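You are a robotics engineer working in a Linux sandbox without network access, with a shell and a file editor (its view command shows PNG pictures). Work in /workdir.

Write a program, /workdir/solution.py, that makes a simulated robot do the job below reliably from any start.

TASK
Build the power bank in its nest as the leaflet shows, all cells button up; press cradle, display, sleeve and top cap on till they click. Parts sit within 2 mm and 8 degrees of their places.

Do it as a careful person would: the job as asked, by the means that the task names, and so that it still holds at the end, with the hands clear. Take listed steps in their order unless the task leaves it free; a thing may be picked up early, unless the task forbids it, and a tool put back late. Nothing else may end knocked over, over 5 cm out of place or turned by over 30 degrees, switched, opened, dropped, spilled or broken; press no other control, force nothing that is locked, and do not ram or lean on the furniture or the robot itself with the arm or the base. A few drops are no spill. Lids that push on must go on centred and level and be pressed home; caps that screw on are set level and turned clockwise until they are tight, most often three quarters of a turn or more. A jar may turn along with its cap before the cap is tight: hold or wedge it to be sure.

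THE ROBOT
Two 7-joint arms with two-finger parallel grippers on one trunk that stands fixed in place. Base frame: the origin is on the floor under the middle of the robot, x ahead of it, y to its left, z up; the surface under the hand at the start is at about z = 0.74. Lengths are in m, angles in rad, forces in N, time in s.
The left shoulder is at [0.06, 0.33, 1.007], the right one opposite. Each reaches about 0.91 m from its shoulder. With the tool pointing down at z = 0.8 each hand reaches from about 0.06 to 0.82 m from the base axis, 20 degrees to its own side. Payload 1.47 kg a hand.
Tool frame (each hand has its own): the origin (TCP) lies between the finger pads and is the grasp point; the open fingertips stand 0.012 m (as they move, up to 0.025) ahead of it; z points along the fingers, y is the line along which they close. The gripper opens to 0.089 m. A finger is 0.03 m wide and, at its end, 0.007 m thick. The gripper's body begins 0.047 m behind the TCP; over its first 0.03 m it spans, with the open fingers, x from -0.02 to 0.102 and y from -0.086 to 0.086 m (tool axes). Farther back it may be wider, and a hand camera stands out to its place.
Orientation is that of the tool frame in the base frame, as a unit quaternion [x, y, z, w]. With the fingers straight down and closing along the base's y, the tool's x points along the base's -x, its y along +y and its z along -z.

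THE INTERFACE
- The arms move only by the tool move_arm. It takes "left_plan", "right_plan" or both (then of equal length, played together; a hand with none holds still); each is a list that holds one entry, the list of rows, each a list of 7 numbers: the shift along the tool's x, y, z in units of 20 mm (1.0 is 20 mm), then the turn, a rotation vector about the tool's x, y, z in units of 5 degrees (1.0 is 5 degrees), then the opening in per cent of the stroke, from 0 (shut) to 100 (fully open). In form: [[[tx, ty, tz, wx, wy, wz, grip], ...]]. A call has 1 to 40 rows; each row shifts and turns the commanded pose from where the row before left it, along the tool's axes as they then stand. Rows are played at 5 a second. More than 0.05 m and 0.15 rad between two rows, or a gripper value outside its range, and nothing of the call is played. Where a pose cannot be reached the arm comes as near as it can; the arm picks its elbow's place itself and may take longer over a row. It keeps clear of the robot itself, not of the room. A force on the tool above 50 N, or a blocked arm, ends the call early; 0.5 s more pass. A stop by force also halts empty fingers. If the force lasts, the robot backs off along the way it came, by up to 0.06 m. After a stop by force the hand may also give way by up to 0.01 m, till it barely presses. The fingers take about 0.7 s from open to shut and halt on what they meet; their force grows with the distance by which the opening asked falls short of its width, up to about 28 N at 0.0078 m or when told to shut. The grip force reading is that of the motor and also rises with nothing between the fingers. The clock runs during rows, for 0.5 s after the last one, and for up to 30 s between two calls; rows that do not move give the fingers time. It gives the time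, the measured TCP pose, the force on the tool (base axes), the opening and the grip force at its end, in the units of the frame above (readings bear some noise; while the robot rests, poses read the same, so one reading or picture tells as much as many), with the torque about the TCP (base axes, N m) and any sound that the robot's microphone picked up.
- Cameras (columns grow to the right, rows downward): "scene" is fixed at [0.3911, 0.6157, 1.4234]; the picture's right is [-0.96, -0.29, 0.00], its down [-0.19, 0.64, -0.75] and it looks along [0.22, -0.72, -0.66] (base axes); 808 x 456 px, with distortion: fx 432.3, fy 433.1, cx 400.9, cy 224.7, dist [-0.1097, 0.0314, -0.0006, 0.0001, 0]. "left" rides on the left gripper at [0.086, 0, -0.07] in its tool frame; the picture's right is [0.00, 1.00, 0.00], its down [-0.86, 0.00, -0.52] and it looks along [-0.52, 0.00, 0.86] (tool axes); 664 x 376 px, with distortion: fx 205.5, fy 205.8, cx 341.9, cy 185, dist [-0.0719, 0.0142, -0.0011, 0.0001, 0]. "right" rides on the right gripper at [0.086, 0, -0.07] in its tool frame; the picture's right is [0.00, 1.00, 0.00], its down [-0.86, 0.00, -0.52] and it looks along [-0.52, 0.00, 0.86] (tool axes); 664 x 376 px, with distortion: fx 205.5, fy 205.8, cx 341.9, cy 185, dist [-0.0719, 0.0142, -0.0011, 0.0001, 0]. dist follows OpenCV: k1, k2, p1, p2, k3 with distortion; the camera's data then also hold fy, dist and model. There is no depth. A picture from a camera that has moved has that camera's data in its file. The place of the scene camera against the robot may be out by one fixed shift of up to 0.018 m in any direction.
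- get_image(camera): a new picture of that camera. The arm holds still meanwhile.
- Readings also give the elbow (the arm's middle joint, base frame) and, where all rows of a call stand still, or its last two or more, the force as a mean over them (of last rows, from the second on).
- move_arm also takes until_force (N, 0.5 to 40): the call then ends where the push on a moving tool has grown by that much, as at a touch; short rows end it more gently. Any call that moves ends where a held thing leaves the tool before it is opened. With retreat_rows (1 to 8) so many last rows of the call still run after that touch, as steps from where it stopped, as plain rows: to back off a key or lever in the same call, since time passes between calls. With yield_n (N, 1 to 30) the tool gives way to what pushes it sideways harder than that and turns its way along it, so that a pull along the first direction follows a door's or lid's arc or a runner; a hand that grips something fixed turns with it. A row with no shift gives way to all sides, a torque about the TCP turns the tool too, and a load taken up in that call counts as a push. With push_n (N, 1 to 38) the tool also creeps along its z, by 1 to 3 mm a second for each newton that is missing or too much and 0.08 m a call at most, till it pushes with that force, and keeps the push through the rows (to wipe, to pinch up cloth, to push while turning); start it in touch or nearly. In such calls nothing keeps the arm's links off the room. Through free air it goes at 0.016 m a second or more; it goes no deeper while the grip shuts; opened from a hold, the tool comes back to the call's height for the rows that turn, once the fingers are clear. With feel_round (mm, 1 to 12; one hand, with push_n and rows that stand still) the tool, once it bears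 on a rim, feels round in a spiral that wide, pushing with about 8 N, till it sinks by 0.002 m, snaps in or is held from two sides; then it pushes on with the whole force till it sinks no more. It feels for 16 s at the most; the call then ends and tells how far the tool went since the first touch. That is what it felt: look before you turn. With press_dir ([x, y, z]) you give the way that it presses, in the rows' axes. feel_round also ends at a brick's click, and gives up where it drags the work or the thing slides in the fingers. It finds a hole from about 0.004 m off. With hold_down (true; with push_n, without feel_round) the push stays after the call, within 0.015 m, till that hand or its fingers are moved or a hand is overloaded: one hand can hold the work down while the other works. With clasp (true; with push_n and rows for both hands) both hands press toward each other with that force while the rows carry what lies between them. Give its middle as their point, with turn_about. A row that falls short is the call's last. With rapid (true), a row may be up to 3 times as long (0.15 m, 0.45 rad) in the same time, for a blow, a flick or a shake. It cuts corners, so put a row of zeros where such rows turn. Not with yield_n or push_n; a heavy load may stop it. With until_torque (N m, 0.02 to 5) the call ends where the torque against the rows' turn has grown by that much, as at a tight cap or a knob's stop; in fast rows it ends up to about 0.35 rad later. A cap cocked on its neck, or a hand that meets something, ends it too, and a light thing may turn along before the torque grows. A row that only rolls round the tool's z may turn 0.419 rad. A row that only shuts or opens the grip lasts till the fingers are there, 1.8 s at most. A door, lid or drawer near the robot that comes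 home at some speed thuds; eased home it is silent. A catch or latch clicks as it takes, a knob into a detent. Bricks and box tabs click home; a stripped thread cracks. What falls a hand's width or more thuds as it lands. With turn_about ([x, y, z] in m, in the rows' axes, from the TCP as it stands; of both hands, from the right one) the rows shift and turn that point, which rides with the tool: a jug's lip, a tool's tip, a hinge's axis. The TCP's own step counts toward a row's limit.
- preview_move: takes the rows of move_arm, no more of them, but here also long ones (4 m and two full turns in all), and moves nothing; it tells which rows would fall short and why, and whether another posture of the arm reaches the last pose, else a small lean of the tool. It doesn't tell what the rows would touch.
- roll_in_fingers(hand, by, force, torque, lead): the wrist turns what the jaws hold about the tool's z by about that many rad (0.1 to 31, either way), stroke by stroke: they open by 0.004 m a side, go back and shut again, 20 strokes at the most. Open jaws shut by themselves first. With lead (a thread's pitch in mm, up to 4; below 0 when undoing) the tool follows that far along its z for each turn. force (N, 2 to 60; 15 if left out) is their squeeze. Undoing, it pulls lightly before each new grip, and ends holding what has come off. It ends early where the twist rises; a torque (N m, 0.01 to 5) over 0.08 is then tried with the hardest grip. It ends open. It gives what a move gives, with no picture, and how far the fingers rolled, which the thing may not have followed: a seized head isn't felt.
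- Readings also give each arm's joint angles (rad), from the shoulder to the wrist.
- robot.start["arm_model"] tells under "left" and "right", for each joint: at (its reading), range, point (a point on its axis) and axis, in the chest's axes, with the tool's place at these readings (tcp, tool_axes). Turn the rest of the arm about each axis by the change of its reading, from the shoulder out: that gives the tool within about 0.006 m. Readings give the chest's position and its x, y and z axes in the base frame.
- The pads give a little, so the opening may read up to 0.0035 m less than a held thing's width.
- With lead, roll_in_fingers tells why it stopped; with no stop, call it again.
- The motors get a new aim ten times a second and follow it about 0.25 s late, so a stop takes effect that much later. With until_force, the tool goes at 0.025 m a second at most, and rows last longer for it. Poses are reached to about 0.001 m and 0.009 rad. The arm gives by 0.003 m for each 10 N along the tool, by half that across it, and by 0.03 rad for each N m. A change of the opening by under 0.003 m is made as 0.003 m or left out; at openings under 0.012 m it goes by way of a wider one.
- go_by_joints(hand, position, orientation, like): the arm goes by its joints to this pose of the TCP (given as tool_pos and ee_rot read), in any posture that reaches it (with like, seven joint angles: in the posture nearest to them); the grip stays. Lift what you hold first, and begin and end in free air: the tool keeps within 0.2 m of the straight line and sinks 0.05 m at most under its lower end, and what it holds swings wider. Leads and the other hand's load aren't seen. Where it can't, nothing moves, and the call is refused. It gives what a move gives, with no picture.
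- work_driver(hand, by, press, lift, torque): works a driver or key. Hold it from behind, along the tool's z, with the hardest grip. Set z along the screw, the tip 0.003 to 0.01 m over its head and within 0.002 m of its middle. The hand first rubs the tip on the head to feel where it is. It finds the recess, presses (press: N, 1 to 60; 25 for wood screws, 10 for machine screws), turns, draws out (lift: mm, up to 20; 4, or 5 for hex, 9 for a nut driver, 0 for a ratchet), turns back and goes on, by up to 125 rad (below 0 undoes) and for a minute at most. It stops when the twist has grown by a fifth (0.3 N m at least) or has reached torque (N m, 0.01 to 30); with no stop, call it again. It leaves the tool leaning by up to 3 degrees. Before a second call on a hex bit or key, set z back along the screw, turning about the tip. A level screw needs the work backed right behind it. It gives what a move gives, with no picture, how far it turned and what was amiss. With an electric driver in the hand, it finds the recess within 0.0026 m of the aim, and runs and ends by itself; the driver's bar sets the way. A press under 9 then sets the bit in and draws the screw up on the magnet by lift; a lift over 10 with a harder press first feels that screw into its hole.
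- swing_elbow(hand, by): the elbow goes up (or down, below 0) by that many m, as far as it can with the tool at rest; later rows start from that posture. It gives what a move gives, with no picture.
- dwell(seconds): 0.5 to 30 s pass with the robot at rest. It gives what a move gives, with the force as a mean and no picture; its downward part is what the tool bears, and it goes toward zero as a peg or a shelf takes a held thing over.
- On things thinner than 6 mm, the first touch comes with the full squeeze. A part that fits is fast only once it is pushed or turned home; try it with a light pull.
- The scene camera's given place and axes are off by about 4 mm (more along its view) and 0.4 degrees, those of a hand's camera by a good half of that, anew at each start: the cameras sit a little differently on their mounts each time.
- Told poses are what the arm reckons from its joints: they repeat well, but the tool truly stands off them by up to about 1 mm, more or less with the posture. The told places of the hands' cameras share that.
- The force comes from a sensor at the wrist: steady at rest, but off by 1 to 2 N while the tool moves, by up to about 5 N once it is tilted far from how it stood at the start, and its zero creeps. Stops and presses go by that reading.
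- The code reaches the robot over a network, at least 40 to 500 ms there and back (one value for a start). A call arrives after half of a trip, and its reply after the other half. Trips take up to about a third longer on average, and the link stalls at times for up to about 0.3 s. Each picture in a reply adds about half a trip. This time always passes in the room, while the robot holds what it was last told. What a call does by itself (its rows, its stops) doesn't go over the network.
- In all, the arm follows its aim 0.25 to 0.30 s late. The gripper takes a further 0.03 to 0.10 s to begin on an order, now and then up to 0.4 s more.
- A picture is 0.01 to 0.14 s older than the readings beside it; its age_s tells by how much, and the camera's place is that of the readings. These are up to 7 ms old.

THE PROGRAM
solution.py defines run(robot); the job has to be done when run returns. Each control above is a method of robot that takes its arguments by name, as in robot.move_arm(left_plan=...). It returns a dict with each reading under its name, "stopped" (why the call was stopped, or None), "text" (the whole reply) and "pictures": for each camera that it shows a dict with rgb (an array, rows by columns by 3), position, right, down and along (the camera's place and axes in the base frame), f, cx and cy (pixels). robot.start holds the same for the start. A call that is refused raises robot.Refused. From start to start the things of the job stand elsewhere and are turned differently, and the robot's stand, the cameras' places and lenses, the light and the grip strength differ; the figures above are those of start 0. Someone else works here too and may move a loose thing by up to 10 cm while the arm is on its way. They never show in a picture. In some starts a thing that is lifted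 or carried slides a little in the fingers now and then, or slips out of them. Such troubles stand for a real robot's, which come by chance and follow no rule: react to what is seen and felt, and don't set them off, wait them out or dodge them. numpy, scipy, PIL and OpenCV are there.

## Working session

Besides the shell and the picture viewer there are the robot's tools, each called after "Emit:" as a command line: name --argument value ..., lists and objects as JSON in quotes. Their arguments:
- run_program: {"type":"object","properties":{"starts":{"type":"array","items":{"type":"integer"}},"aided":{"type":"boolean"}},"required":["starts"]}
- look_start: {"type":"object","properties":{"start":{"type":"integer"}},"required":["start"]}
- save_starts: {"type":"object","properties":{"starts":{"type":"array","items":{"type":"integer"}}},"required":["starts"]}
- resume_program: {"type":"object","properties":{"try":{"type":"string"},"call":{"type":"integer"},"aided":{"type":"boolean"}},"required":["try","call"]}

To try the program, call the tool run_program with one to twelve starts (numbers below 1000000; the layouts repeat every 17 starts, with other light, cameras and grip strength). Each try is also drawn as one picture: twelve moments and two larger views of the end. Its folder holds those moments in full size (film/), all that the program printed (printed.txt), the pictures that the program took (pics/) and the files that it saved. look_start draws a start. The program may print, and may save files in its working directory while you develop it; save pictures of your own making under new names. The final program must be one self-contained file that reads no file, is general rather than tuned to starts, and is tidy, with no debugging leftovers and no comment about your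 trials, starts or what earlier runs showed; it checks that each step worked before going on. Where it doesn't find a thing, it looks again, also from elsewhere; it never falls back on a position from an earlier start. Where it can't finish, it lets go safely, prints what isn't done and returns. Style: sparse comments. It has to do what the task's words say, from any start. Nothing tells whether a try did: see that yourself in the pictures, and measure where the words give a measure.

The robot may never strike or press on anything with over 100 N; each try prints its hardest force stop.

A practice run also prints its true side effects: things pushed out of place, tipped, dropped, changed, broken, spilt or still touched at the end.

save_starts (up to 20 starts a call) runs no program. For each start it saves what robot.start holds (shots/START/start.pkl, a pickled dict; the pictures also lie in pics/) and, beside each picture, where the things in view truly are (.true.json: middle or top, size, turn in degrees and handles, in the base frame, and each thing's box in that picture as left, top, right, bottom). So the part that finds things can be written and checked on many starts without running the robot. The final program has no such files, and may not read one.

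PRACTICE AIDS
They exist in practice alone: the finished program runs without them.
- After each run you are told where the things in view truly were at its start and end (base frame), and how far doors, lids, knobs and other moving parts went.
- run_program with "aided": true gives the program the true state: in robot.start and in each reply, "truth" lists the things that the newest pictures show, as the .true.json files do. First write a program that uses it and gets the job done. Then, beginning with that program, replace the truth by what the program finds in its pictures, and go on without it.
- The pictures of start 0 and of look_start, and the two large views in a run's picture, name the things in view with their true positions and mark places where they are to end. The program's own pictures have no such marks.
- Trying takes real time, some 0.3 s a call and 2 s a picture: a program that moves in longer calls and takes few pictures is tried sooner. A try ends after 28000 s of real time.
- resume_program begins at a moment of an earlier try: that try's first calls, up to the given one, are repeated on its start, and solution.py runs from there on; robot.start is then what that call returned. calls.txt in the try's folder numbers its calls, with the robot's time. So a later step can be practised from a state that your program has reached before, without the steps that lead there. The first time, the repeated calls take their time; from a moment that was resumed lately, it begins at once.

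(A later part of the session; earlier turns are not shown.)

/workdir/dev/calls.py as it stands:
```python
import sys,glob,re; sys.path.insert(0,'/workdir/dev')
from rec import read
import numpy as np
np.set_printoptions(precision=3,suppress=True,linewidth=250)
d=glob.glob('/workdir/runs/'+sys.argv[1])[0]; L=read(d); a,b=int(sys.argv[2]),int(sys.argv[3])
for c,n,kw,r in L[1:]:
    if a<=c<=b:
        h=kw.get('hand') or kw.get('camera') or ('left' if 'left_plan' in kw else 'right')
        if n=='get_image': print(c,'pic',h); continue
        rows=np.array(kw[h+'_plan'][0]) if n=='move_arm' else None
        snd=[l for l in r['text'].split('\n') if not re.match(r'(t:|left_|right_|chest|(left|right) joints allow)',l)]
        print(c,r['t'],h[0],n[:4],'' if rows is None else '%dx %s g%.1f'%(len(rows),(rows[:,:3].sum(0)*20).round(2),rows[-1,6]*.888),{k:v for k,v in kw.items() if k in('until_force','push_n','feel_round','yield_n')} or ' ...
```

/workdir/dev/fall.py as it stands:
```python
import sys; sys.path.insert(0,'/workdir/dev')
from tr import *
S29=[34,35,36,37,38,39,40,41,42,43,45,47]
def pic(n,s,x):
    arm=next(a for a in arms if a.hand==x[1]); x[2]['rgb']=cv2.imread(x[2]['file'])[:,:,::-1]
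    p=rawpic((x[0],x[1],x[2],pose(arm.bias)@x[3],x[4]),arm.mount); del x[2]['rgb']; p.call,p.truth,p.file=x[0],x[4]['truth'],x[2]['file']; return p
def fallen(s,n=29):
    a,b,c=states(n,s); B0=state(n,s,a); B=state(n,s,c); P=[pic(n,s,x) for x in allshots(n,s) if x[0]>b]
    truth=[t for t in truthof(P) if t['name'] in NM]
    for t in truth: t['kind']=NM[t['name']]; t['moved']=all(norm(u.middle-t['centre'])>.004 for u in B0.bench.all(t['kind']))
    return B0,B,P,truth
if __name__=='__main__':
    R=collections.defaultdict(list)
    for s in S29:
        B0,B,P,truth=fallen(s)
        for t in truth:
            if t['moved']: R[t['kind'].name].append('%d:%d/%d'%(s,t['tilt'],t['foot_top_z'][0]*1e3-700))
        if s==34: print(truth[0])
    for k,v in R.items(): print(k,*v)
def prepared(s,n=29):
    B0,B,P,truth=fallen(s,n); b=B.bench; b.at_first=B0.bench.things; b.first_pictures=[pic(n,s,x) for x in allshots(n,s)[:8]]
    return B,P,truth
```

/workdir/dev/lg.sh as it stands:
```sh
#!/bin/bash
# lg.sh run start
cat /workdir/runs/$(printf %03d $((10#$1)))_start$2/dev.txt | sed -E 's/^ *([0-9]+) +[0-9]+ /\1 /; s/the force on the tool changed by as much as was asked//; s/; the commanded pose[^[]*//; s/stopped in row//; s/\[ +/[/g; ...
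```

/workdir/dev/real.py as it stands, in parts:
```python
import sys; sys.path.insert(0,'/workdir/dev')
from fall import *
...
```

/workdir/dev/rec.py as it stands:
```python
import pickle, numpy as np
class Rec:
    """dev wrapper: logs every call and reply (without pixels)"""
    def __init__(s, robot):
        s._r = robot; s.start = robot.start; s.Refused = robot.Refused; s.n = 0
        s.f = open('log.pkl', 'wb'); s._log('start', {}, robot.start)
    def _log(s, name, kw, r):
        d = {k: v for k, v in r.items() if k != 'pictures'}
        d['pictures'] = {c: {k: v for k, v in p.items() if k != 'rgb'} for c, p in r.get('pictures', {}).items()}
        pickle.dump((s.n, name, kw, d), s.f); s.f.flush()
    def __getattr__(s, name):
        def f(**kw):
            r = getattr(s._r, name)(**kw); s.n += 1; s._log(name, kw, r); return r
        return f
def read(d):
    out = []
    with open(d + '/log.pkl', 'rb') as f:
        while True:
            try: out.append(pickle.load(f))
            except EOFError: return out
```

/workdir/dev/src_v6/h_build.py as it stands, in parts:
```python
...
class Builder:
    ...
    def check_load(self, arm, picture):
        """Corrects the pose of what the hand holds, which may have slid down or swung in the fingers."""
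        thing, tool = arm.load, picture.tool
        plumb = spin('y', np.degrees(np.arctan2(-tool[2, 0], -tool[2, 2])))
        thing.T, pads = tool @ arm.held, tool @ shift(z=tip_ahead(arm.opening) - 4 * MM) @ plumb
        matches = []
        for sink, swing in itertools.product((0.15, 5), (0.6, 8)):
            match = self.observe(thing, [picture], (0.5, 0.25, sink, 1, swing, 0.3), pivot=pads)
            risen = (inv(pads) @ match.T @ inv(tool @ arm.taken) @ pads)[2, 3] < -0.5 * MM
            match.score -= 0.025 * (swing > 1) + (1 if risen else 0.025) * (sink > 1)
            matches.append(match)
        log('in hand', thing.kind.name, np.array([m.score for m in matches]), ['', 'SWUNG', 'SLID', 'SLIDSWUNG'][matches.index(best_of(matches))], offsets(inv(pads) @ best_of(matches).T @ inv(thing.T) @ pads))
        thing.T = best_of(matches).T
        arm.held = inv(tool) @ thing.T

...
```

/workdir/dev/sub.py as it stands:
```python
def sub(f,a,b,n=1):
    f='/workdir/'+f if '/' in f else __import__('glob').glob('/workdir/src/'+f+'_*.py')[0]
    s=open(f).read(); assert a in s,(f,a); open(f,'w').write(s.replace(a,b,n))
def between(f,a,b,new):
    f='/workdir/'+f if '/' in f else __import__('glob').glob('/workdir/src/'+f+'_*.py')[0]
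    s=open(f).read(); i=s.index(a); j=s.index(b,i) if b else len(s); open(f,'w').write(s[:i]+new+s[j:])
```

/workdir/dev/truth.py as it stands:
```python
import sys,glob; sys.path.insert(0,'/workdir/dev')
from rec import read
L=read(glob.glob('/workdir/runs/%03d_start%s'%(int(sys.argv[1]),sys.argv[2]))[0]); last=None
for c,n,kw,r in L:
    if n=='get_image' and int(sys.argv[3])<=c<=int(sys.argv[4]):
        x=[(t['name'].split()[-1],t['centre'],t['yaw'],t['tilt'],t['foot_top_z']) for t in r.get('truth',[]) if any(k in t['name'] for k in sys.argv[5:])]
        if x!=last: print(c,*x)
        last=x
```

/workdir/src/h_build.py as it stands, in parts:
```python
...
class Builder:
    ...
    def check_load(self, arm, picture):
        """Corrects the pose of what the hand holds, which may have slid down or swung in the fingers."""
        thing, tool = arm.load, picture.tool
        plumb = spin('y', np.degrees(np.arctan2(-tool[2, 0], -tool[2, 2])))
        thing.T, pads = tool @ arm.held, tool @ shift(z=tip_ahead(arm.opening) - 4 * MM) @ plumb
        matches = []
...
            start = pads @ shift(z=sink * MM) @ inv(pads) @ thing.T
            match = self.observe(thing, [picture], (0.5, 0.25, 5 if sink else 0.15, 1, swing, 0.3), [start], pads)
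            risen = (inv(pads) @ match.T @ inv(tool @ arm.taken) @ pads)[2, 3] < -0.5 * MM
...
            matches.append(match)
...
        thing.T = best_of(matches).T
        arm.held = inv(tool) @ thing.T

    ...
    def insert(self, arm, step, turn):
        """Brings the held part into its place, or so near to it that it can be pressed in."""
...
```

```bash
cd /workdir && cat > /tmp/e.py <<'EOF'
import sys; sys.path.insert(0,'/workdir/dev')
from sub import *
sub('h',"itertools.product((0, 2, 6, 10), (0.6, 8))","itertools.product((0, 0.5, 4.5, 9), (0.6, 8))")
sub('h',"(1 if risen else 0.025) * (sink > 1)","(1 if risen else 0.022 + 0.007 * sink) * (sink > 0)")
EOF
python3 /tmp/e.py; W=130 dev/lg.sh 031 58 | awk '$1>=413 && $1<=420';  W=130 dev/lg.sh 031 58 | grep -B6 -A3 TROUBLE; W=130 dev/lg.sh 031 66 | awk '$1>=493 && $1<=690' | grep -v " push \|in hand\|offered"; python3 dev/real.py 31 | cut -c1-130
```

```text
415 in hand sleeve [0.51 0.49 0.49 0.47] [-0.19 -0.13 -0.16 -0.11 -0.48 0.02]
415 track spacer 0.5 [-0.25 0.28 0. 0.1] [0.28 0.04 0.67]
417 in hand sleeve [0.52 0.5 0.49 0.49] [0.18 -0.08 -0.04 -0.04 0.26 0.13]
418 lower [0.38 0.54 69.12] [-0.1 -0.1 -0.3]
419 FEEL [-0.62 -0.06 28.62] [0.5 -0.1 0.6] ): it sank and bears again, or is held fro
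420 lower [0. -0.1 28.62] [0. -0.2 0.4]
57 == STEP 1 cradle cpu 39
57 grasp left direct 1.6 [-4. 0. 43.32] 0 42
62 sight cradle 0.68 [-1.42 0.42 -0.41 0.51 0.13 -0.11] [694.94 74.24 760.55] 0.5 2
64 last look 0.15 [1.99 1.76 -0.08 0.03 -0.2 1.74]
64 BOTH 0.53 [-0.08 0.07 -0.15 0.61 0.21 0.01]
66 NOT REACHED [0.61 0.4 -7.64] [-0.5 -0.2 1.4]
67 TROUBLE the cradle was missed
102 HUNT cradle True 0.7 [676.12 21.3 761.02] 0 [675.94 21.17 760.96] 0.0
102 == STEP 1 cradle cpu 80
102 grasp left direct 1.6 [-0. 0. 39.72] 0 42
493 track charging board 0.52 [0.28 -0. -0. -0.15] [0.55 0.7 -0.44]
493 inspect button 0.73 [0.27 0.19 -0.23 -0. 0.38 0.]
493 == STEP 16 sleeve cpu 98
493 grasp left direct 11.9 [24. 22.86 41.] 0 82
493 grasp right direct 3.8 [-12. 0. 85.05] 0 47
498 sight sleeve 0.77 [-0.27 -1.65 0.04 -0.74 -0.37 1.11] [475.51 16.7 767.78] 89.3 2
500 last look 0.71 [0.53 0.48 -0.55 0.1 -0.18 0.51]
502 gripped 81.5 [0.44 0.07 -0.34] [-0.7 -0.4 1.5]
505 >>> heard: thud
505 TROUBLE the sleeve slipped out of the fingers
537 HUNT sleeve True 0.69 [411.26 -10.5 767.05] 90 [410.71 -10.62 766.47] 89.6
537 == STEP 16 sleeve cpu 117
537 grasp left direct 9.6 [-16.2 -22.71 41.] 4 82
537 grasp right direct 9.1 [20. 0. 85.05] 0 47
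544 sight sleeve 0.73 [0.37 2.97 0.13 -0.49 -0.15 0.61] [410.8 -10.76 763.14] 90.1 2
546 last look 0.72 [0.15 -0.22 -1.7 -0.11 0.53 -0.41]
546 BOTH 0.71 [-0.38 -2.32 -0.58 -0.14 0.24 -1.36]
549 gripped 81.5 [-0.36 0.08 -0.42] [-0.7 1.1 2.2]
562 gripped 46.8 [0.09 0.09 -0.31] [0.7 2. 0.8]
562 taken True [0.7 2. 0.8]
564 received 0.63 [0.31 0.01 -0.38 0.04 -0.06 -0.06]
570 track spacer 0.54 [-0.25 -0.37 -0.02 0.06] [0.32 0.51 -0.39]
573 lower [-0.16 -0. 0.51] [0.9 0.1 0.3]
594 REGRIP 46.8 [0.8 0.3 0.2]
595 == STEP 16 sleeve cpu 132
595 grasp right direct 1.1 [0.02 -0.42 -2.31] 0 47
595 grasp left direct 0.4 [-0. 0. 85.05] 0 47
607 gripped 46.8 [-0.13 0.36 -0.19] [2.5 3.4 2.2]
607 taken True [2.5 3.4 2.2]
609 received 0.65 [-0.34 -0.3 -0.06 0.14 -0.01 -0.01]
616 track spacer 0.47 [-0.18 0.52 0. -0.11] [0.14 1.03 -0.51]
619 lower [-0.13 -0.01 26.97] [-0.7 0.4 -0.9]
620 FEEL [-2.53 3.09 1.27] [-0.3 -1.3 3.7] 
631 == STEP 16 sleeve cpu 134
637 grasp left direct 0.9 [-0. 0. 85.05] 0 47
641 sight sleeve 0.52 [2.21 0.32 3.12 1.01 -1.37 -0.16] [570.13 64.13 799.6] 1.7 2
643 last look 0.48 [-0.67 -0.13 -0.16 0.45 -0.99 0.48]
643 BOTH 0.51 [-0.47 0.67 -0.46 1.5 -1.21 -0.1]
645 NOT REACHED [-0.63 1.04 3.87] [-0.6 0.4 -0.1]
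646 TROUBLE the sleeve was missed
681 HUNT sleeve True 0.46 [569.82 70.06 778.85] 100 [564.84 74.89 789.39] 6.4
681 == STEP 16 sleeve cpu 177
681 grasp right direct 2.6 [-0. 0. 85.05] 6 47
688 sight sleeve 0.45 [8.07 8.9 0.48 6.63 0.6 0.34] [568.84 66.3 789.37] 1.1 2
688 == STEP 16 sleeve cpu 181
52 381 button [664.5 211.7 752. ] yaw 8 tilt 180 -> button [664.9 211.6 751.3] yaw 9 tilt 176 5s |
51 136 cell [609.3  -3.8 792.1] yaw 98 tilt 2 -> cell [610.2  -5.  791.8] yaw -99 tilt 1 8s |
51 378 charging board [620.6 -34.6 838. ] yaw -90 tilt 1 -> charging board [620.2 -34.4 837.8] yaw -90 tilt 0 9s |
64 141 cell [607.8 -49.9 791.9] yaw -51 tilt 8 -> cell [609.2 -51.7 791.9] yaw -92 tilt 4 9s |
51 567 top cap [623.5 -37.6 841.3] yaw -90 tilt 2 -> top cap [623.2 -37.4 841.1] yaw -90 tilt 2 26s |
64 195 cell [607.6 -48.3 781.8] yaw -70 tilt 6 -> cell [608.2 -49.5 792.2] yaw -77 tilt 8 18s |
64 323 cell [ 622.  -209.1  755. ] yaw 113 tilt 90 -> cell [ 621.3 -209.   755. ] yaw -50 tilt 90 20s |
64 457 spacer [722.1  -4.2 755.8] yaw 140 tilt 180 -> spacer [722.3  -4.3 756.2] yaw -40 tilt 180 19s |
67 351 display [656.9  88.8 752.5] yaw -91 tilt 90 -> display [649.5  53.  756.2] yaw 92 tilt 88 8s |
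66 201 cell [585.6 -76.1 778.3] yaw -171 tilt 0 -> cell [585.6 -76.2 778.3] yaw 6 tilt 0 7s |
58 102 cradle [675.9  21.2 761. ] yaw 7 tilt 0 -> cradle [676.1  21.3 761. ] yaw 7 tilt 0 22s |
66 284 cell [ 660.1 -238.   754.8] yaw 22 tilt 90 -> cell [ 660.  -237.9  755.3] yaw -32 tilt 90 18s |
66 421 contact bar [485.6 320.3 757.5] yaw -94 tilt 0 -> contact bar [485.6 320.2 757.3] yaw -94 tilt 0 6s |
66 537 sleeve [410.7 -10.6 766.5] yaw -173 tilt 90 -> sleeve [411.3 -10.5 767.1] yaw -173 tilt 90 11s |
55 139 cell [607.7 -48.2 781.4] yaw 93 tilt 6 -> cell [610.  -54.  791.2] yaw -93 tilt 0 7s |
66 681 sleeve [564.8  74.9 789.4] yaw -91 tilt 6 -> sleeve [568.4  65.9 796.9] yaw 89 tilt 1 28s |
55 308 cell [ 784.1 -236.   755.1] yaw -180 tilt 90 -> cell [ 784.5 -234.5  754.6] yaw 0 tilt 91 19s |
55 405 cell [ 525.2 -109.1  778.6] yaw -23 tilt 0 -> cell [ 525.2 -109.1  778.4] yaw -94 tilt 0 10s |
```

```bash
cd /workdir && W=130 dev/lg.sh 031 66 | awk '($1>=616 && $1<=637) || $1>=688' | head -50; python3 dev/calls.py 031_start66 624 646 | cut -c1-200; python3 dev/truth.py 31 66 616 700 sleeve;  W=130 dev/lg.sh 031 58 | awk '$1>=420 && $1<=430'
```

```text
616 in hand sleeve [0.63 0.59 0.59 0.58] [0.95 0.09 0.45 -0.16 2.8 0.21]
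616 track spacer 0.47 [-0.18 0.52 0. -0.11] [0.14 1.03 -0.51]
618 in hand sleeve [0.66 0.64 0.64 0.61] [0.01 -0.06 0.03 -0.06 0.14 0.1]
619 lower [-0.13 -0.01 26.97] [-0.7 0.4 -0.9]
620 FEEL [-2.53 3.09 1.27] [-0.3 -1.3 3.7] 
621 push [567.67 67.9 3.87] 2.1 [0.5 -1.3 7.9] 0 
622 push [568.07 68. 3.57] 2.2 [0.2 -0.4 13.4] 0 
623 push [568.17 68. 3.27] 2.2 [-0.7 -0.1 17.6] 0 
624 push [568.27 68. 2.67] 2.2 [-0.1 -0.3 22.] 0 
631 == STEP 16 sleeve cpu 134
637 grasp left direct 0.9 [-0. 0. 85.05] 0 47
688 sight sleeve 0.45 [8.07 8.9 0.48 6.63 0.6 0.34] [568.84 66.3 789.37] 1.1 2
688 == STEP 16 sleeve cpu 181
693 push [570.4 65.3 5.71] 0.2 [-0.1 -0.4 5.5] 0 
694 push [570.4 65.4 5.71] 0.3 [-1.6 -1.4 11.1] 0 
695 push [570.4 65.5 5.61] 0.1 [0. -0.3 14.8] 0 
696 push [570.4 65.5 5.51] 0.1 [-1. -1.3 20.] 0 
697 >>> heard: snap
697 push [570.2 65.1 4.41] 0.2 [-0.9 -0.1 23.1] 1 
700 == STEP 17 top cap cpu 181
700 grasp right direct 2.1 [-0. 0. 29.05] 0 47
705 sight top cap 0.63 [-0.77 0.14 1.37 -0.41 0.77 -0.21] [459.38 -116.37 753.55] 0.9 2
707 last look 0.57 [-0.14 -0.14 -0.46 -0.13 0.82 0.05]
709 gripped 46.8 [0.15 0.34 -0.18] [1.2 0.6 0.2]
714 in hand top cap [0.57 0.54 0.58 0.55] SLID [-0.76 -0.02 1.14 -0.05 0.38 -0.15]
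714 track spacer 0.44 [-0.59 -0.31 -0.04 -0.1] [-0.45 0.72 -0.6]
716 in hand top cap [0.54 0.52 0.52 0.49] [0.99 -0.05 0.04 0.04 -0.87 -0.11]
717 lower [0. 0.79 2.2] [1.3 0.6 0.4]
718 push [570.2 66.3 5.] 0.6 [0.5 1.1 5.1] 0 
719 push [570.3 66.4 4.8] 0.3 [0.9 0.4 9.5] 0 
720 push [570.1 66.2 4.5] 0.8 [0.8 1.1 14.] 0 
721 >>> heard: snap
721 push [570.1 66.5 3.7] 0.3 [1.4 1.8 16.8] 1 
725 END cpu 184
624 957.9 l move 1x [-0.52  1.22  4.  ] g37.8  [568.6  67.6 841.3] [-0.1, -0.3, 22.0] w46.8  
625 958.9 l move 2x [  1.63  -4.85 -14.4 ] g37.8  [568.7  67.6 842.3] [-0.4, -0.9, 5.3] w46.8  
626 961.7 l move 5x [ -0.5   -0.44 -47.06] g50.8  [567.   67.5 886.1] [-0.9, 0.4, -0.4] w50.8  
627 963.5 l move 5x [ 1.8  -3.03  0.64] g58.0  [570.   64.8 885.5] [-0.9, 0.3, -0.3] w58.0  
628 967.7 l move 18x [ 0.   0.  87.8] g58.0 {'until_force': 5} [569.6  65.6 796.7] [-0.4, 0.4, -0.2] w57.7  
629 968.9 l move 2x [0. 0. 0.] g38.0  [570.   65.8 797.2] [-0.7, 0.0, 0.3] w48.7  
630 971.3 l move 7x [  0.   0. -41.] g54.0  [570.1  65.6 838.4] [-0.5, 0.7, -0.4] w54.2  
631 972.9 l move 5x [  0.   0. -85.] g54.0  [570.5  65.4 922.8] [-0.6, 0.4, -0.4] w54.2  
632 974.5 l move 5x [-61.67   0.    30.3 ] g54.0  [571.3 126.5 893.1] [-0.9, 0.4, -0.1] w54.2  
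633 976.5 l move 7x [61.67  0.    7.91] g58.0  [570.4  66.1 885.2] [-0.6, 0.5, -0.4] w58.3  
634 980.7 l move 18x [ 0.   0.  87.8] g58.0 {'until_force': 5} [569.6  65.5 796.5] [-0.7, 0.4, -0.2] w58.3  
635 982.1 l move 2x [0. 0. 0.] g38.0  [569.6  65.7 796.6] [-0.4, 0.5, -0.2] w49.3  
636 984.2 l move 7x [  0.   0. -41.] g54.0  [570.1  66.1 837.8] [-0.7, 0.4, -0.5] w53.6  
637 985.8 l move 5x [  0.   0. -85.] g54.0  [569.8  65.2 922. ] [-0.7, 0.5, -0.5] w53.6  
638 988.1 l move 7x [-63.17  -0.01  38.2 ] g57.8  [570.1 127.7 884.6] [-0.4, 0.0, -0.5] w57.7  
639 pic left
640 989.8 l move 5x [63.17  0.    0.  ] g57.8  [570.2  64.8 884.4] [-0.7, 0.6, -0.3] w57.7  
641 pic left
642 991.7 l move 3x [ 2.21 -0.32 18.44] g57.8  [570.5  63.2 865.7] [-0.7, 0.4, -0.4] w57.7  
643 pic left
644 992.9 l move 1x [-2.87  2.29 -2.29] g57.8  [567.9  65.9 868. ] [-0.9, 0.7, -0.2] w57.7  
645 994.9 l move 7x [ 0.  0. 28.] g57.8 {'until_force': 5} [568.7  65.6 839.7] [-0.6, 0.4, -0.1] w57.7  
646 996.2 l move 3x [  0.   0. -28.] g57.8  [568.5  66.5 868.5] [-0.7, 0.5, -0.2] w57.7  
616 ('sleeve', [0.571, 0.115, 0.905], 90.0, 2, [0.862, 0.947])
618 ('sleeve', [0.571, 0.064, 0.88], 90.0, 1, [0.838, 0.922])
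639 ('sleeve', [0.57, 0.066, 0.798], 89.0, 0, [0.757, 0.839])
420 lower [0. -0.1 28.62] [0. -0.2 0.4]
421 FEEL [0.5 -1.8 0.52] [-0.3 0.1 0.4] ): it sank and bears again, or is held fro
422 push [569.3 52.1 3.42] 1.1 [-0.4 -0.1 5.3] 0 
423 push [569.3 52.2 3.52] 1.0 [0.4 0.8 9.1] 0 
424 push [569.2 53.3 2.92] 0.8 [-0.4 1. 13.3] 0 
425 push [569.2 53.1 2.82] 1.3 [0.6 1.7 17.] 0 
426 push [569.2 53.1 2.72] 1.5 [-3.4 -1.4 23.3] 0 
```

```bash
cd /workdir; ls; wc -l src/*.py; cat dev/mk.sh; ls dev
```

```text
dev
pics
runs
shots
solution.py
src
start0
   100 src/a_core.py
    85 src/b_mesh.py
   156 src/c_parts.py
   241 src/d_vision.py
   176 src/e_arm.py
   470 src/f_find.py
   260 src/g_plan.py
   594 src/h_build.py
  2082 total
#!/bin/bash
# mk.sh ["run_startS:call ..."] [extra.py]
cd /workdir; cat src/*.py dev/hdr.py > solution.py
echo "STATE = '${1:-}'.split()" >> solution.py
[ -n "$2" ] && cat $2 >> solution.py
python3 -c "import solution" && rm -rf __pycache__
__pycache__
an1.py
an2.py
an3.py
an4.py
an5.py
arm0.py
base0.py
bench0.pkl
bench1.pkl
bench10.pkl
bench11.pkl
bench12.pkl
bench13.pkl
bench14.pkl
bench15.pkl
bench16.pkl
bench2.pkl
bench3.pkl
bench4.pkl
bench5.pkl
bench6.pkl
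bench7.pkl
bench8.pkl
bench9.pkl
cal1.py
cal2.py
cal3.py
cal4.py
calls.py
cases.py
clicks.py
col1.py
compl.py
cont.py
det.py
det2.py
det3.py
exp1.py
exp2.py
exp3.py
exp4.py
exp5.py
exp6.py
fall.py
fall0
fall2.py
fall3.py
first.py
flake.py
geo.py
hdr.py
inh.py
last.sh
leaf.py
lg.sh
lib.py
max2.py
max4.py
max7.py
mk.sh
mosaic.py
nov.py
obs.py
param_parts.py
param_parts2.py
plan1.py
plan2.py
plan3.py
real.py
rec.py
show.py
sliplist.py
slips.py
src_v1
src_v2
src_v3
src_v4
src_v5
src_v6
st.py
sub.py
top.py
tr.py
trk.py
truth.py
tune2.py
why.py
```

```bash
cd /workdir; sed -n 1,420p src/h_build.py
```

```text
# ---------------------------------------------------------------- the job

# In mm: the place in the frame of the support, the heights above it at which the part meets a rim, the height under
# which it is surely in, and the height from which it may be let slide home.
Step = collections.namedtuple('Step', 'kind support place rims seated drop')
STEPS = [Step(PLATE, BASE, (0, 0, 9.8), (3.5,), 3.05, 2.8),
         Step(CRADLE, BASE, (0, 0, 9.8), (4,), 2.4, 0),
         *[Step(CELL, BASE, (x, y, 12.6), (65, 25), 19, 15) for x, y in SITES],
         Step(SPACER, BASE, (0, 0, 68.8), (9,), 2, 0),
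         *[Step(BAR, SPACER, (0, y, 8.8), (11, 2), 1, 0) for y in (PITCH / 2, -PITCH / 2)],
         Step(BOARD, SPACER, (0, 0, 16.7), (3,), 1.4, 0),
         Step(DISPLAY, BOARD, (6, 0, 1.7), (2.5,), 2.2, 0),
         Step(BUTTON, BOARD, (28.9, 0, 1.7), (2.5,), 1.1, 0),
         Step(SLEEVE, SPACER, (0, 0, -59), (79, 28), 4, 0),
         Step(CAP, SPACER, (0, 0, 19), (4,), 3, 0)]
CLICKING = (CRADLE, DISPLAY, SLEEVE, CAP)
# Places (x, y to the hand's own side) and pitches from which each hand looks over the table, in two rounds.
OUTLOOKS = (((0.42, 0.3, -10), (0.66, 0.3, -15), (0.66, 0.1, -15), (0.42, 0.1, -10)),
            ((0.34, 0.22, 0), (0.52, 0.38, -10), (0.68, 0.2, -25), (0.54, 0.18, -10), (0.54, 0.02, -10)))


class Builder:
    def __init__(self, robot):
        self.arms = [Arm(robot, 'left'), Arm(robot, 'right')]
        self.bench, self.nest, self.handled, self.stack, self.parked = None, None, None, [], set()

    @property
    def clicked(self):
        return any(arm.clicks for arm in self.arms)

    def loose(self, kind):
        return [thing for thing in self.bench.all(kind) if thing not in self.stack]

    def seat(self, step):
        support, = (thing for thing in self.stack if thing.kind is step.support)
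        return support.T @ pose(np.multiply(step.place, MM))

    # ---- moving about

    def clear_of_all(self, arm, tool):
        points = gripper_corners(tool, 0.0)
        if arm.load:
            points = np.r_[points, apply(tool @ arm.held, arm.load.kind.shape.corners)]
        ceiling = self.bench.ceiling(arm.load) if self.stack else 0.83
        return raised(tool, max(0, ceiling - points[:, 2].min()))

    def travel(self, arm, tool, jaws=None):
        """Goes over everything to this pose, or to as far above it as is safe."""
        self.park(self.arms[arm is self.arms[0]])
        self.parked.discard(arm)
        self.fly(arm, tool, jaws)

    def park(self, arm):
        if arm not in self.parked:
            self.fly(arm, downward((0.27, 0.42 * arm.side, 1.02), 100 * arm.side), None)
            self.parked.add(arm)

    def fly(self, arm, tool, jaws):
        start, end = self.clear_of_all(arm, arm.aim), self.clear_of_all(arm, tool)
        if norm(rotvec(inv(start) @ end)) < 0.3 and norm(end[:3, 3] - start[:3, 3]) < 0.12 and abs(arm.joints[2]) < 0.15:
            return arm.go(start, start, end, jaws=jaws)
        joints, first, sag = arm.chain.solve(end, 0.015), arm.chain.solve(start, 0.015), 0
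        if joints is None:
            raise Trouble('a pose is out of reach')
        if first is not None:
            way = [arm.chain.forward(first + share * (joints - first))[0] for share in np.linspace(0, 1, 9)]
            sag = max(0, max(self.clear_of_all(arm, T)[2, 3] - T[2, 3] for T in way) - 0.005)
        if start[2, 3] + sag > arm.aim[2, 3] + 0.003:
            arm.go(raised(start, sag))
        arm.by_joints(raised(end, sag), joints)
        arm.go(end, jaws=jaws)

    def hover(self, arm, tool, point, distance, jaws=None):
        """Goes to a pose turned like the tool from which the camera looks steeply down on the point."""
        for slant, height in ((0.35, 1), (0.7, 1), (1.0, 1), (1.0, 0.8), (0.0, 1), (0.0, 0.8)):
            ray = unit(slant * (tool @ CAMERA)[:3, 2] + (1 - slant) * tool[:3, 2])
            view = pose(point - height * distance * ray - (tool @ CAMERA)[:3, 3]) @ tool
            view[:3, 3] += ray / min(ray[2], -0.6) * (self.clear_of_all(arm, view)[2, 3] - view[2, 3])
            view = self.clear_of_all(arm, view)
            leaflet = apply(self.bench.leaflet.T, dots(LEAFLET))
            if arm.chain.solve(view) is not None and clearance(view, STROKE, leaflet) > 0.015 and self.bench.has_room_for(view):
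                return self.travel(arm, view, jaws)
        self.travel(arm, tool, jaws)

    # ---- looking

    def survey(self, outlooks):
        pictures = {}
        for arm in sorted(self.arms, key=lambda arm: arm in self.parked):
            for x, y, pitch in outlooks:
                self.travel(arm, downward((x, y * arm.side, 0.92), 180, pitch), None if arm.jaws == STROKE else STROKE)
                pictures[arm.look()] = arm
        return pictures

    def calibrate(self, arm, pictures, nest_views=()):
        """Finds how the camera sits on its mount, from the open fingers and from opposite views of the nest."""
        fingers = []
        for picture in pictures:
            whole, picture.hand = picture.hand, apply(picture.tool, Shape(linkage_faces(picture.opening)).quads)
            match = fit(Shape(finger_faces(picture.opening)), picture.tool, [picture], (4, 4, 4, 0.3, 0.3, 0.3))
            fingers.append(offsets(CAMERA @ inv(picture.frame) @ match.T))
            picture.hand = whole
        fingers = twist(np.median(fingers, 0) * UNITS)
        seen = [CAMERA @ inv(picture.frame) @ self.observe(self.nest, [picture], (3, 3, 3, 1, 1, 1)).T
                for picture in nest_views]

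        def misfit(x):
            error = twist(x * UNITS)
            nests = [picture.tool @ error @ T for picture, T in zip(nest_views, seen)]
            return np.concatenate([x / (3, 3, 3, 0.2, 0.2, 0.2),
                                   offsets(error @ fingers) / (0.12, 0.04, 0.15, 0.12, 0.3, 0.1),
                                   *(offsets(inv(a) @ b) / (0.15, 0.15, 1, 0.4, 0.4, 1)
                                     for a, b in zip(nests, nests[1:]))])

        arm.mount = twist(least_squares(misfit, np.zeros(6)).x * UNITS) @ CAMERA
        log('calibrate', arm.hand, offsets(arm.mount @ inv(CAMERA)), quiet=True)
        for picture in (*pictures, *nest_views):
            picture.frame = picture.tool @ arm.mount

    def get_ready(self):
        """Calibrates the cameras and finds the nest and all the parts."""
        pictures = self.survey(OUTLOOKS[0])
        own = {arm: [picture for picture in pictures if pictures[picture] is arm] for arm in self.arms}
        for arm in self.arms:
            self.calibrate(arm, own[arm])
        pictures = list(pictures)
        self.bench = Bench(pictures)
        for kind in KINDS:
            self.bench.search(kind, pictures)
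        self.find_missing(pictures[:], {})
        if NEST in self.bench.missing():
            raise Trouble('the nest is not to be seen')
        self.nest, = self.bench.all(NEST)
        self.nest.T = self.nest.T @ spin('z', 180 * (self.nest.T[1, 0] > 0))
        for i, arm in enumerate(sorted(self.arms, key=lambda arm: arm in self.parked)):
            views = []
            for yaw in (90, 270):
                self.travel(arm, arm.chain.within_reach(downward(self.nest.T[:3, 3] + 0.11 * UP, yaw) @ shift(-0.05)))
                views.append(arm.look())
            self.calibrate(arm, own[arm], views)
            seen = levelled(self.observe(self.nest, views, (3, 3, 3, 0, 0, 1)).T)
            log('nest', arm.hand, seen[:3, 3] / MM, round(yaw_of(seen), 2))
            self.nest.T = self.nest.T if i else seen
            arm.rebase(self.nest.T[:3, 3] - seen[:3, 3])
        self.bench.table = self.nest.T[2, 3] - MAT
        for thing in self.bench.things:
            thing.T = self.bench.settled(thing.kind, thing.T)
        self.bench.stands = [Thing(STANDS[kind], thing.T) for kind in STANDS for thing in self.bench.all(kind)]
        self.stack = [Thing(BASE, self.nest.T)]
        self.bench.things += self.stack
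        self.bench.at_first = [Thing(thing.kind, thing.T) for thing in self.bench.things]

    def hunt(self, kind, pictures, hunches):
        """Looks from two sides at the likeliest place for a missing thing; tells whether it is there."""
        guess, bench = self.bench.likeliest(kind, pictures, hunches), self.bench
        if not guess:
            return False
        arm = self.arms[int(guess.middle[1] < 0)]
        point = np.clip(guess.top + 0.06 * UP, (0.3, -0.4, 0), (bench.leaflet.T[0, 3] - 0.04, 0.4, 1))
        for yaw in (90, 270):
            self.travel(arm, arm.chain.within_reach(self.clear_of_all(arm, downward(point, yaw))), STROKE)
            pictures.append(arm.look())
        match = bench.examine(kind, [guess.T], bench.views(pictures), tumbled=True)
        level = bench.grounded(kind, match.T)
        thing = Thing(kind, level if norm(offsets(inv(level) @ match.T)) < 1.8 else match.T)
        thing.take_after(hunches)
        found = match.score > kind.good - 0.08 and not bench.is_taken(thing)
        log('HUNT', kind.name, found, round(float(match.score), 2), guess.middle / MM, round(tilt_of(guess.T)), thing.middle / MM, round(tilt_of(thing.T), 1))
        (bench.things if found else bench.decoys).append(thing if found else guess)
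        return found

    def find_missing(self, pictures, hunches):
        for tries in range(3):
            if tries == 1 and self.bench.missing():
                pictures += self.survey(OUTLOOKS[1])
            for kind in self.bench.missing():
                while kind in self.bench.missing() and self.hunt(kind, pictures, hunches.get(kind, [])):
                    pass

    def review(self, step):
        """Empties the hands and finds the loose things anew."""
        self.put_aside()
        pictures, bench, hunches = list(self.survey(OUTLOOKS[0])), self.bench, collections.defaultdict(list)
        loose = [thing for thing in bench.things if thing not in (self.nest, *self.stack)]
        bench.things = [self.nest, *self.stack]
        views = bench.views(pictures)
        for thing in loose:
            if not thing.lost and thing is not self.handled:
                bench.confirm(thing, views)
        for thing in [thing for thing in loose if thing not in bench.things]:
            hunches[thing.kind] += [thing.T, bench.grounded(thing.kind, thing.T)]
        if step.kind in bench.missing():
            seated = Thing(step.kind, self.seat(step))
            seated.take_after(hunches[step.kind])
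            bench.confirm(seated, views)
            hunches[step.kind].append(raised(seated.T, step.rims[-1] * MM))
        self.find_missing(pictures, hunches)

    def observe(self, thing, pictures, leeway, starts=(), pivot=None):
        near = [other for other in self.bench.things if other is not thing and norm(other.middle - thing.middle) < 0.16]
        starts = starts or [thing.T]
        matches = [fit(thing.kind.shape, T, pictures, leeway, cover=quads_of(near), pivot=pivot) for T in starts]
        for match, T in zip(matches, starts):
            match.T = match.T @ spin('z', 0 if thing.kind.period else -yaw_of(inv(T) @ match.T))
            match.score -= 0.02 * (T is not starts[0]) + 0.1 * any(2 * match.contrast < m.contrast for m in matches)
        return best_of(matches)

    def sight(self, thing, grasp):
        """Looks closely at a loose thing; gives the pictures if it lies as the grasp was planned for."""
        arm, kind, before = grasp.arm, thing.kind, thing.T
        self.hover(arm, thing.T @ grasp.hold, thing.top, 0.12, grasp.opening)
        pictures, flat = [arm.look()], self.bench.lies_flat(kind, thing.T)
        if not flat or tilt_of(arm.aim) < 150:
            self.travel(arm, thing.T @ grasp.hold)
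            pictures.append(arm.look())
        starts = [thing.T] + [kind.turned(thing.T, turn) for turn in LOOK_ALIKES.get(kind, ())]
        match = self.observe(thing, pictures, (4, 4, 0.2, 0, 0, 5) if flat else (4, 4, 2, 6, 6, 6), starts)
        if match.score < 0.8 * kind.good:
            starts = [shift(x, y) @ T for x, y in circle(0, 0, 0.007, 5) for T in starts]
            match = best_of([match, self.observe(thing, pictures, (4, 4, 1, 4, 4, 10), starts)])
        log('sight', kind.name, round(float(match.score), 2), offsets(inv(before) @ match.T), apply(match.T, kind.shape.middle) / MM, tilt_of(match.T).round(1), len(pictures))
        doubted = sum(norm(decoy.middle - thing.middle) < 0.008 for decoy in self.bench.decoys)
        if match.score < (0.7 - 0.15 * doubted) * kind.good:
            self.bench.decoys.append(thing)
            raise Trouble(f'the {kind.name} is not where it was seen')
        thing.T, thing.score = self.bench.settled(kind, match.T) if flat else levelled(match.T), match.score
        change = offsets(inv(before @ grasp.hold) @ thing.T @ grasp.hold)
        return pictures if norm(change[:3]) < 6 and norm(change[3:]) < 10 else None

    def check_load(self, arm, picture):
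        """Corrects the pose of what the hand holds, which may have slid down or swung in the fingers."""
        thing, tool = arm.load, picture.tool
        plumb = spin('y', np.degrees(np.arctan2(-tool[2, 0], -tool[2, 2])))
        thing.T, pads = tool @ arm.held, tool @ shift(z=tip_ahead(arm.opening) - 4 * MM) @ plumb
        matches = []
        for sink, swing in itertools.product((0, 0.5, 4.5, 9), (0.6, 8)):
            start = pads @ shift(z=sink * MM) @ inv(pads) @ thing.T
            match = self.observe(thing, [picture], (0.5, 0.25, 5 if sink else 0.15, 1, swing, 0.3), [start], pads)
            risen = (inv(pads) @ match.T @ inv(tool @ arm.taken) @ pads)[2, 3] < -0.5 * MM
            match.score -= 0.025 * (swing > 1) + (1 if risen else 0.022 + 0.007 * sink) * (sink > 0)
            matches.append(match)
        log('in hand', thing.kind.name, np.array([m.score for m in matches]), (['', 'SWUNG'] + 3 * ['SLID', 'SLIDSWUNG'])[matches.index(best_of(matches))], offsets(inv(pads) @ best_of(matches).T @ inv(thing.T) @ pads))
        thing.T = best_of(matches).T
        arm.held = inv(tool) @ thing.T

    def track(self, step, pictures):
        """Corrects where the step's support stands, with all that is on it."""
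        upper = self.stack[[thing.kind for thing in self.stack].index(step.support):]
        T = upper[0].T
        others = [thing for thing in self.bench.things if thing not in upper and norm(thing.middle - T[:3, 3]) < 0.25]
        match = fit(merged(upper, T), T, pictures, (2, 2, 0.2, 0, 0, 1), cover=quads_of(others), rounds=6)
        log('track', step.support.name, round(float(match.score), 2), offsets(inv(T) @ match.T)[[0, 1, 2, 5]], offsets(inv(self.nest.T) @ match.T)[[0, 1, 5]])
        if match.score < 0.15 or norm((match.T - self.nest.T)[:2, 3]) > 4 * MM:
            raise Trouble(f'the {step.support.name} is not to be seen in the nest')
        correction = shift(*match.T[:2, 3], T[2, 3]) @ spin('z', yaw_of(match.T)) @ inv(T)
        for thing in upper:
            thing.T = correction @ thing.T

    def inspect(self, arm, step, thing):
        """Looks at a part that was let go, if need be from above too; tells whether it is in its place."""
        pictures, top = [], shift(z=thing.kind.size[2])
        for heights in ((0,), (0, 4, 10, 16, 22)):
            thing.T = self.seat(step)
            if pictures:
                self.hover(arm, arm.aim, thing.top, 0.13)
            pictures.append(arm.look())
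            self.track(step, pictures)
            seat = self.seat(step)
            match = self.observe(thing, pictures, (1, 1, 1.5, 3, 3, 3), [raised(seat, h * MM) for h in heights])
            thing.T, error = match.T, offsets(inv(seat @ top) @ match.T @ top)
            thing.score = self.bench.novelty(thing, pictures) * (match.greyness('ring', 1) > 0.65)
            log('inspect', thing.kind.name, round(float(match.score), 2), error, round(thing.score, 2))
            low = -1.8 < error[2] < (2.3 if thing.kind is BOARD else min(step.seated, 1.8))
            if low and max(norm(error[:2]), norm(error[3:]) / 3) < 1.8 and thing.score > thing.kind.good / 4:
                return True
        if thing.score < thing.kind.good / 4:
            raise Trouble(f'the {thing.kind.name} is not to be seen in its place')
        return False

    # ---- handling

    def grip(self, thing, grasp):
        """Shuts the jaws if they have got round the thing; tells whether they hold it."""
        arm, tool = grasp.arm, thing.T @ grasp.hold
        if norm(offsets(inv(tool) @ arm.T)[[0, 2]]) > 2:
            log('NOT REACHED', offsets(inv(tool) @ arm.T)[:3], arm.force)
            return False
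        arm.move(jaws=grasp.width - 0.009)
        log('gripped', round(arm.opening / MM, 1), offsets(inv(tool) @ arm.T)[:3], arm.force)
        if abs(arm.opening - grasp.width) > 1.3 * MM + 0.01 * grasp.width:
            return False
        miss = offsets(inv(tool) @ arm.T) * (1, 0, 1, 0, 1, 0)
        arm.take(thing, inv(grasp.hold @ twist(miss * UNITS)))
        return True

    def pick(self, thing, grasp, pictures):
        """Takes hold of a thing and lifts it a little; tells whether it came free."""
        arm, kind = grasp.arm, thing.kind
        away = backed_off(thing.T @ grasp.hold, grasp.opening, kind, thing.T)
        above = self.clear_of_all(arm, away)
        arm.go(above, above, away)
        last = arm.look()
        match = self.observe(thing, [last], (2, 2, 0.2, 0.5, 0.5, 3))
        log('last look', round(float(match.score), 2), offsets(inv(thing.T) @ match.T))
        if norm(apply(match.T, kind.shape.middle) - thing.middle) > 1.2 * MM:
            both = self.observe(thing, [*pictures, last], (2, 2, 2, 3, 3, 3))
            log('BOTH', round(float(both.score), 2), offsets(inv(thing.T) @ both.T))
            if both.score > 0.4 * (thing.score + max(match.score, 0.7 * thing.score)):
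                thing.T, match = both.T, both
                arm.go(away := backed_off(thing.T @ grasp.hold, grasp.opening, kind, thing.T))
        if match.score < 0.45 * thing.score or norm(apply(match.T, kind.shape.middle) - thing.middle) > 3 * MM:
            raise Trouble(f'the {kind.name} has moved')
        tool = thing.T @ grasp.hold
        if arm.move(tool, stride=0.004, until_force=5):
            arm.trim(tool[2, 3])
        if not self.grip(thing, grasp):
            self.bench.failed.append(tool)
            arm.go(away, jaws=grasp.opening)
            raise Trouble(f'the {kind.name} was missed')
        if arm.force[2] > 2.5 or arm.move(raised(arm.aim, 0.008), stride=0.004, until_force=5 + 2 * thing.stuck):
            return True
        log('STUCK', arm.force)
        thing.stuck += 1
        arm.move(tool)
        self.release(arm, grasp.opening - grasp.width)
        return False

    def release(self, arm, gap):
        thing, arm.load = arm.load, None
        thing.T = arm.T @ arm.held
        away = backed_off(arm.aim, arm.opening + gap, thing.kind, thing.T)
        arm.go(away, self.clear_of_all(arm, away), jaws=arm.opening + gap, stride=0.02)

    def set_down(self, arm, goal):
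        thing = arm.load
        self.travel(arm, goal @ inv(arm.held))
        self.check_load(arm, arm.look())
        tool = goal @ inv(arm.held)
        arm.go(self.clear_of_all(arm, tool), raised(tool, 0.015))
        arm.move(raised(tool, -0.004), stride=1.2 * MM, until_force=2)
        log('set down', offsets(inv(tool) @ arm.T)[:3], arm.force)
        self.release(arm, 0.011)
        thing.T = goal

    def hand_over(self, first, second):
        """Passes a thing from one hand to the other."""
        giver, taker, thing = first.arm, second.arm, first.arm.load
        self.travel(giver, first.goal @ inv(giver.held))
        self.check_load(giver, giver.look())
        self.parked.discard(taker)
        self.fly(taker, thing.T @ second.hold @ STANDOFF, second.opening)
        pictures, pads = [], giver.T @ shift(z=tip_ahead(giver.opening) - 4 * MM)
        for back in (0.05, 0):
            pictures.append(taker.look())
            pictures[-1].hand = np.concatenate([pictures[-1].hand, hand_quads(giver.T, giver.opening)])
            match = self.observe(thing, pictures, (2, 1.5, 2, 1.5, 4, 1.5), pivot=pads)
            log('offered', round(float(match.score), 2), offsets(inv(thing.T @ second.hold) @ match.T @ second.hold), taker.force)
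            if match.score > 0.5 * thing.kind.good:
                thing.T = match.T
            tool = thing.T @ second.hold
            if back:
                taker.go(tool @ shift(z=-back))
        taken = taker.move(tool, stride=0.004, until_force=5) and self.grip(thing, second)
        log('taken', taken, taker.stopped, taker.force)
        empty = giver if taken else taker
        empty.load = None
        empty.go(empty.aim @ shift(z=-0.09), jaws=(first if taken else second).opening, stride=0.015)
        if not taken:
            raise Trouble(f'the {thing.kind.name} was missed')
        match = self.observe(thing, [taker.look()], (0.7, 0.25, 0.7, 1, 2, 0.5), [taker.T @ taker.held], taker.T)
        log('received', round(float(match.score), 2), offsets(inv(taker.T) @ match.T @ inv(taker.held)))
        taker.take(thing, inv(taker.T) @ match.T)

    def put_aside(self):
        for arm in [arm for arm in self.arms if arm.load]:
            planner, hold = Planner(self.bench, [arm], arm.load, arm.T @ arm.held), inv(arm.held)
            hanging = (arm.T if tilt_of(arm.T) > 125 else spin('y', 180)) @ arm.held
            places = planner.free_stands() + planner.free_places(levelled(pose(R=hanging[:3, :3]), 60))
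            costs = [min(planner.strain(arm, T, hold), 100) + 20 * (i >= len(planner.free_stands()))
                     + min(planner.crowding(raised(T, 4 * MM), hold, arm.width + 0.006, MM), 50)
                     for i, T in enumerate(places)]
            self.set_down(arm, places[np.argmin(costs)])

    def lower(self, arm, step, home):
        """Lowers the part to its place, feeling for the way at a rim; tells how many mm it stayed above it."""
        def height(T):
            return (T[2, 3] - home[2, 3]) / MM

        points, end = Planner(self.bench, self.arms, arm.load).points, -4
        if step.kind is CELL:
            end = next((h for h in range(2, step.drop)
                        if clearance(raised(home, h * MM), arm.opening + 0.004, points) > 1.5 * MM), step.drop)
        for _ in step.rims:
            heights = [height(arm.aim)]
            while heights[-1] > end:
                near = any(-4 < heights[-1] - rim < 5 for rim in (*step.rims, 0))
                heights.append(max(end, heights[-1] - (1.3 if near else 4.5)))
            arm.move(*(raised(home, h * MM) for h in heights), until_force=3)
            log('lower', (arm.T[:3, 3] - home[:3, 3]) / MM, arm.force)
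            before = height(arm.T)
            if before < step.seated or self.clicked and step.kind in CLICKING:
                break
            arm.feel()
            log('FEEL', (arm.T[:3, 3] - home[:3, 3]) / MM, arm.force, arm.stopped[28:70])
            if height(arm.T) < step.seated + 0.3 or height(arm.T) > before - 1.5:
                break
            home = raised(arm.aim, -height(arm.aim) * MM)
        return height(arm.T)

    def insert(self, arm, step, turn):
        """Brings the held part into its place, or so near to it that it can be pressed in."""
        def home():
            return self.seat(step) @ turn @ inv(arm.held)

        kind, start = step.kind, (step.rims[0] + 4) * MM
        for tries, (x, y) in enumerate([(0, 0)] + circle(0, 0, 0.8 * MM, 3)):
            top = np.r_[self.seat(step)[:2, 3], max(thing.top[2] for thing in self.stack)]
            self.hover(arm, home(), top, 0.14)
```

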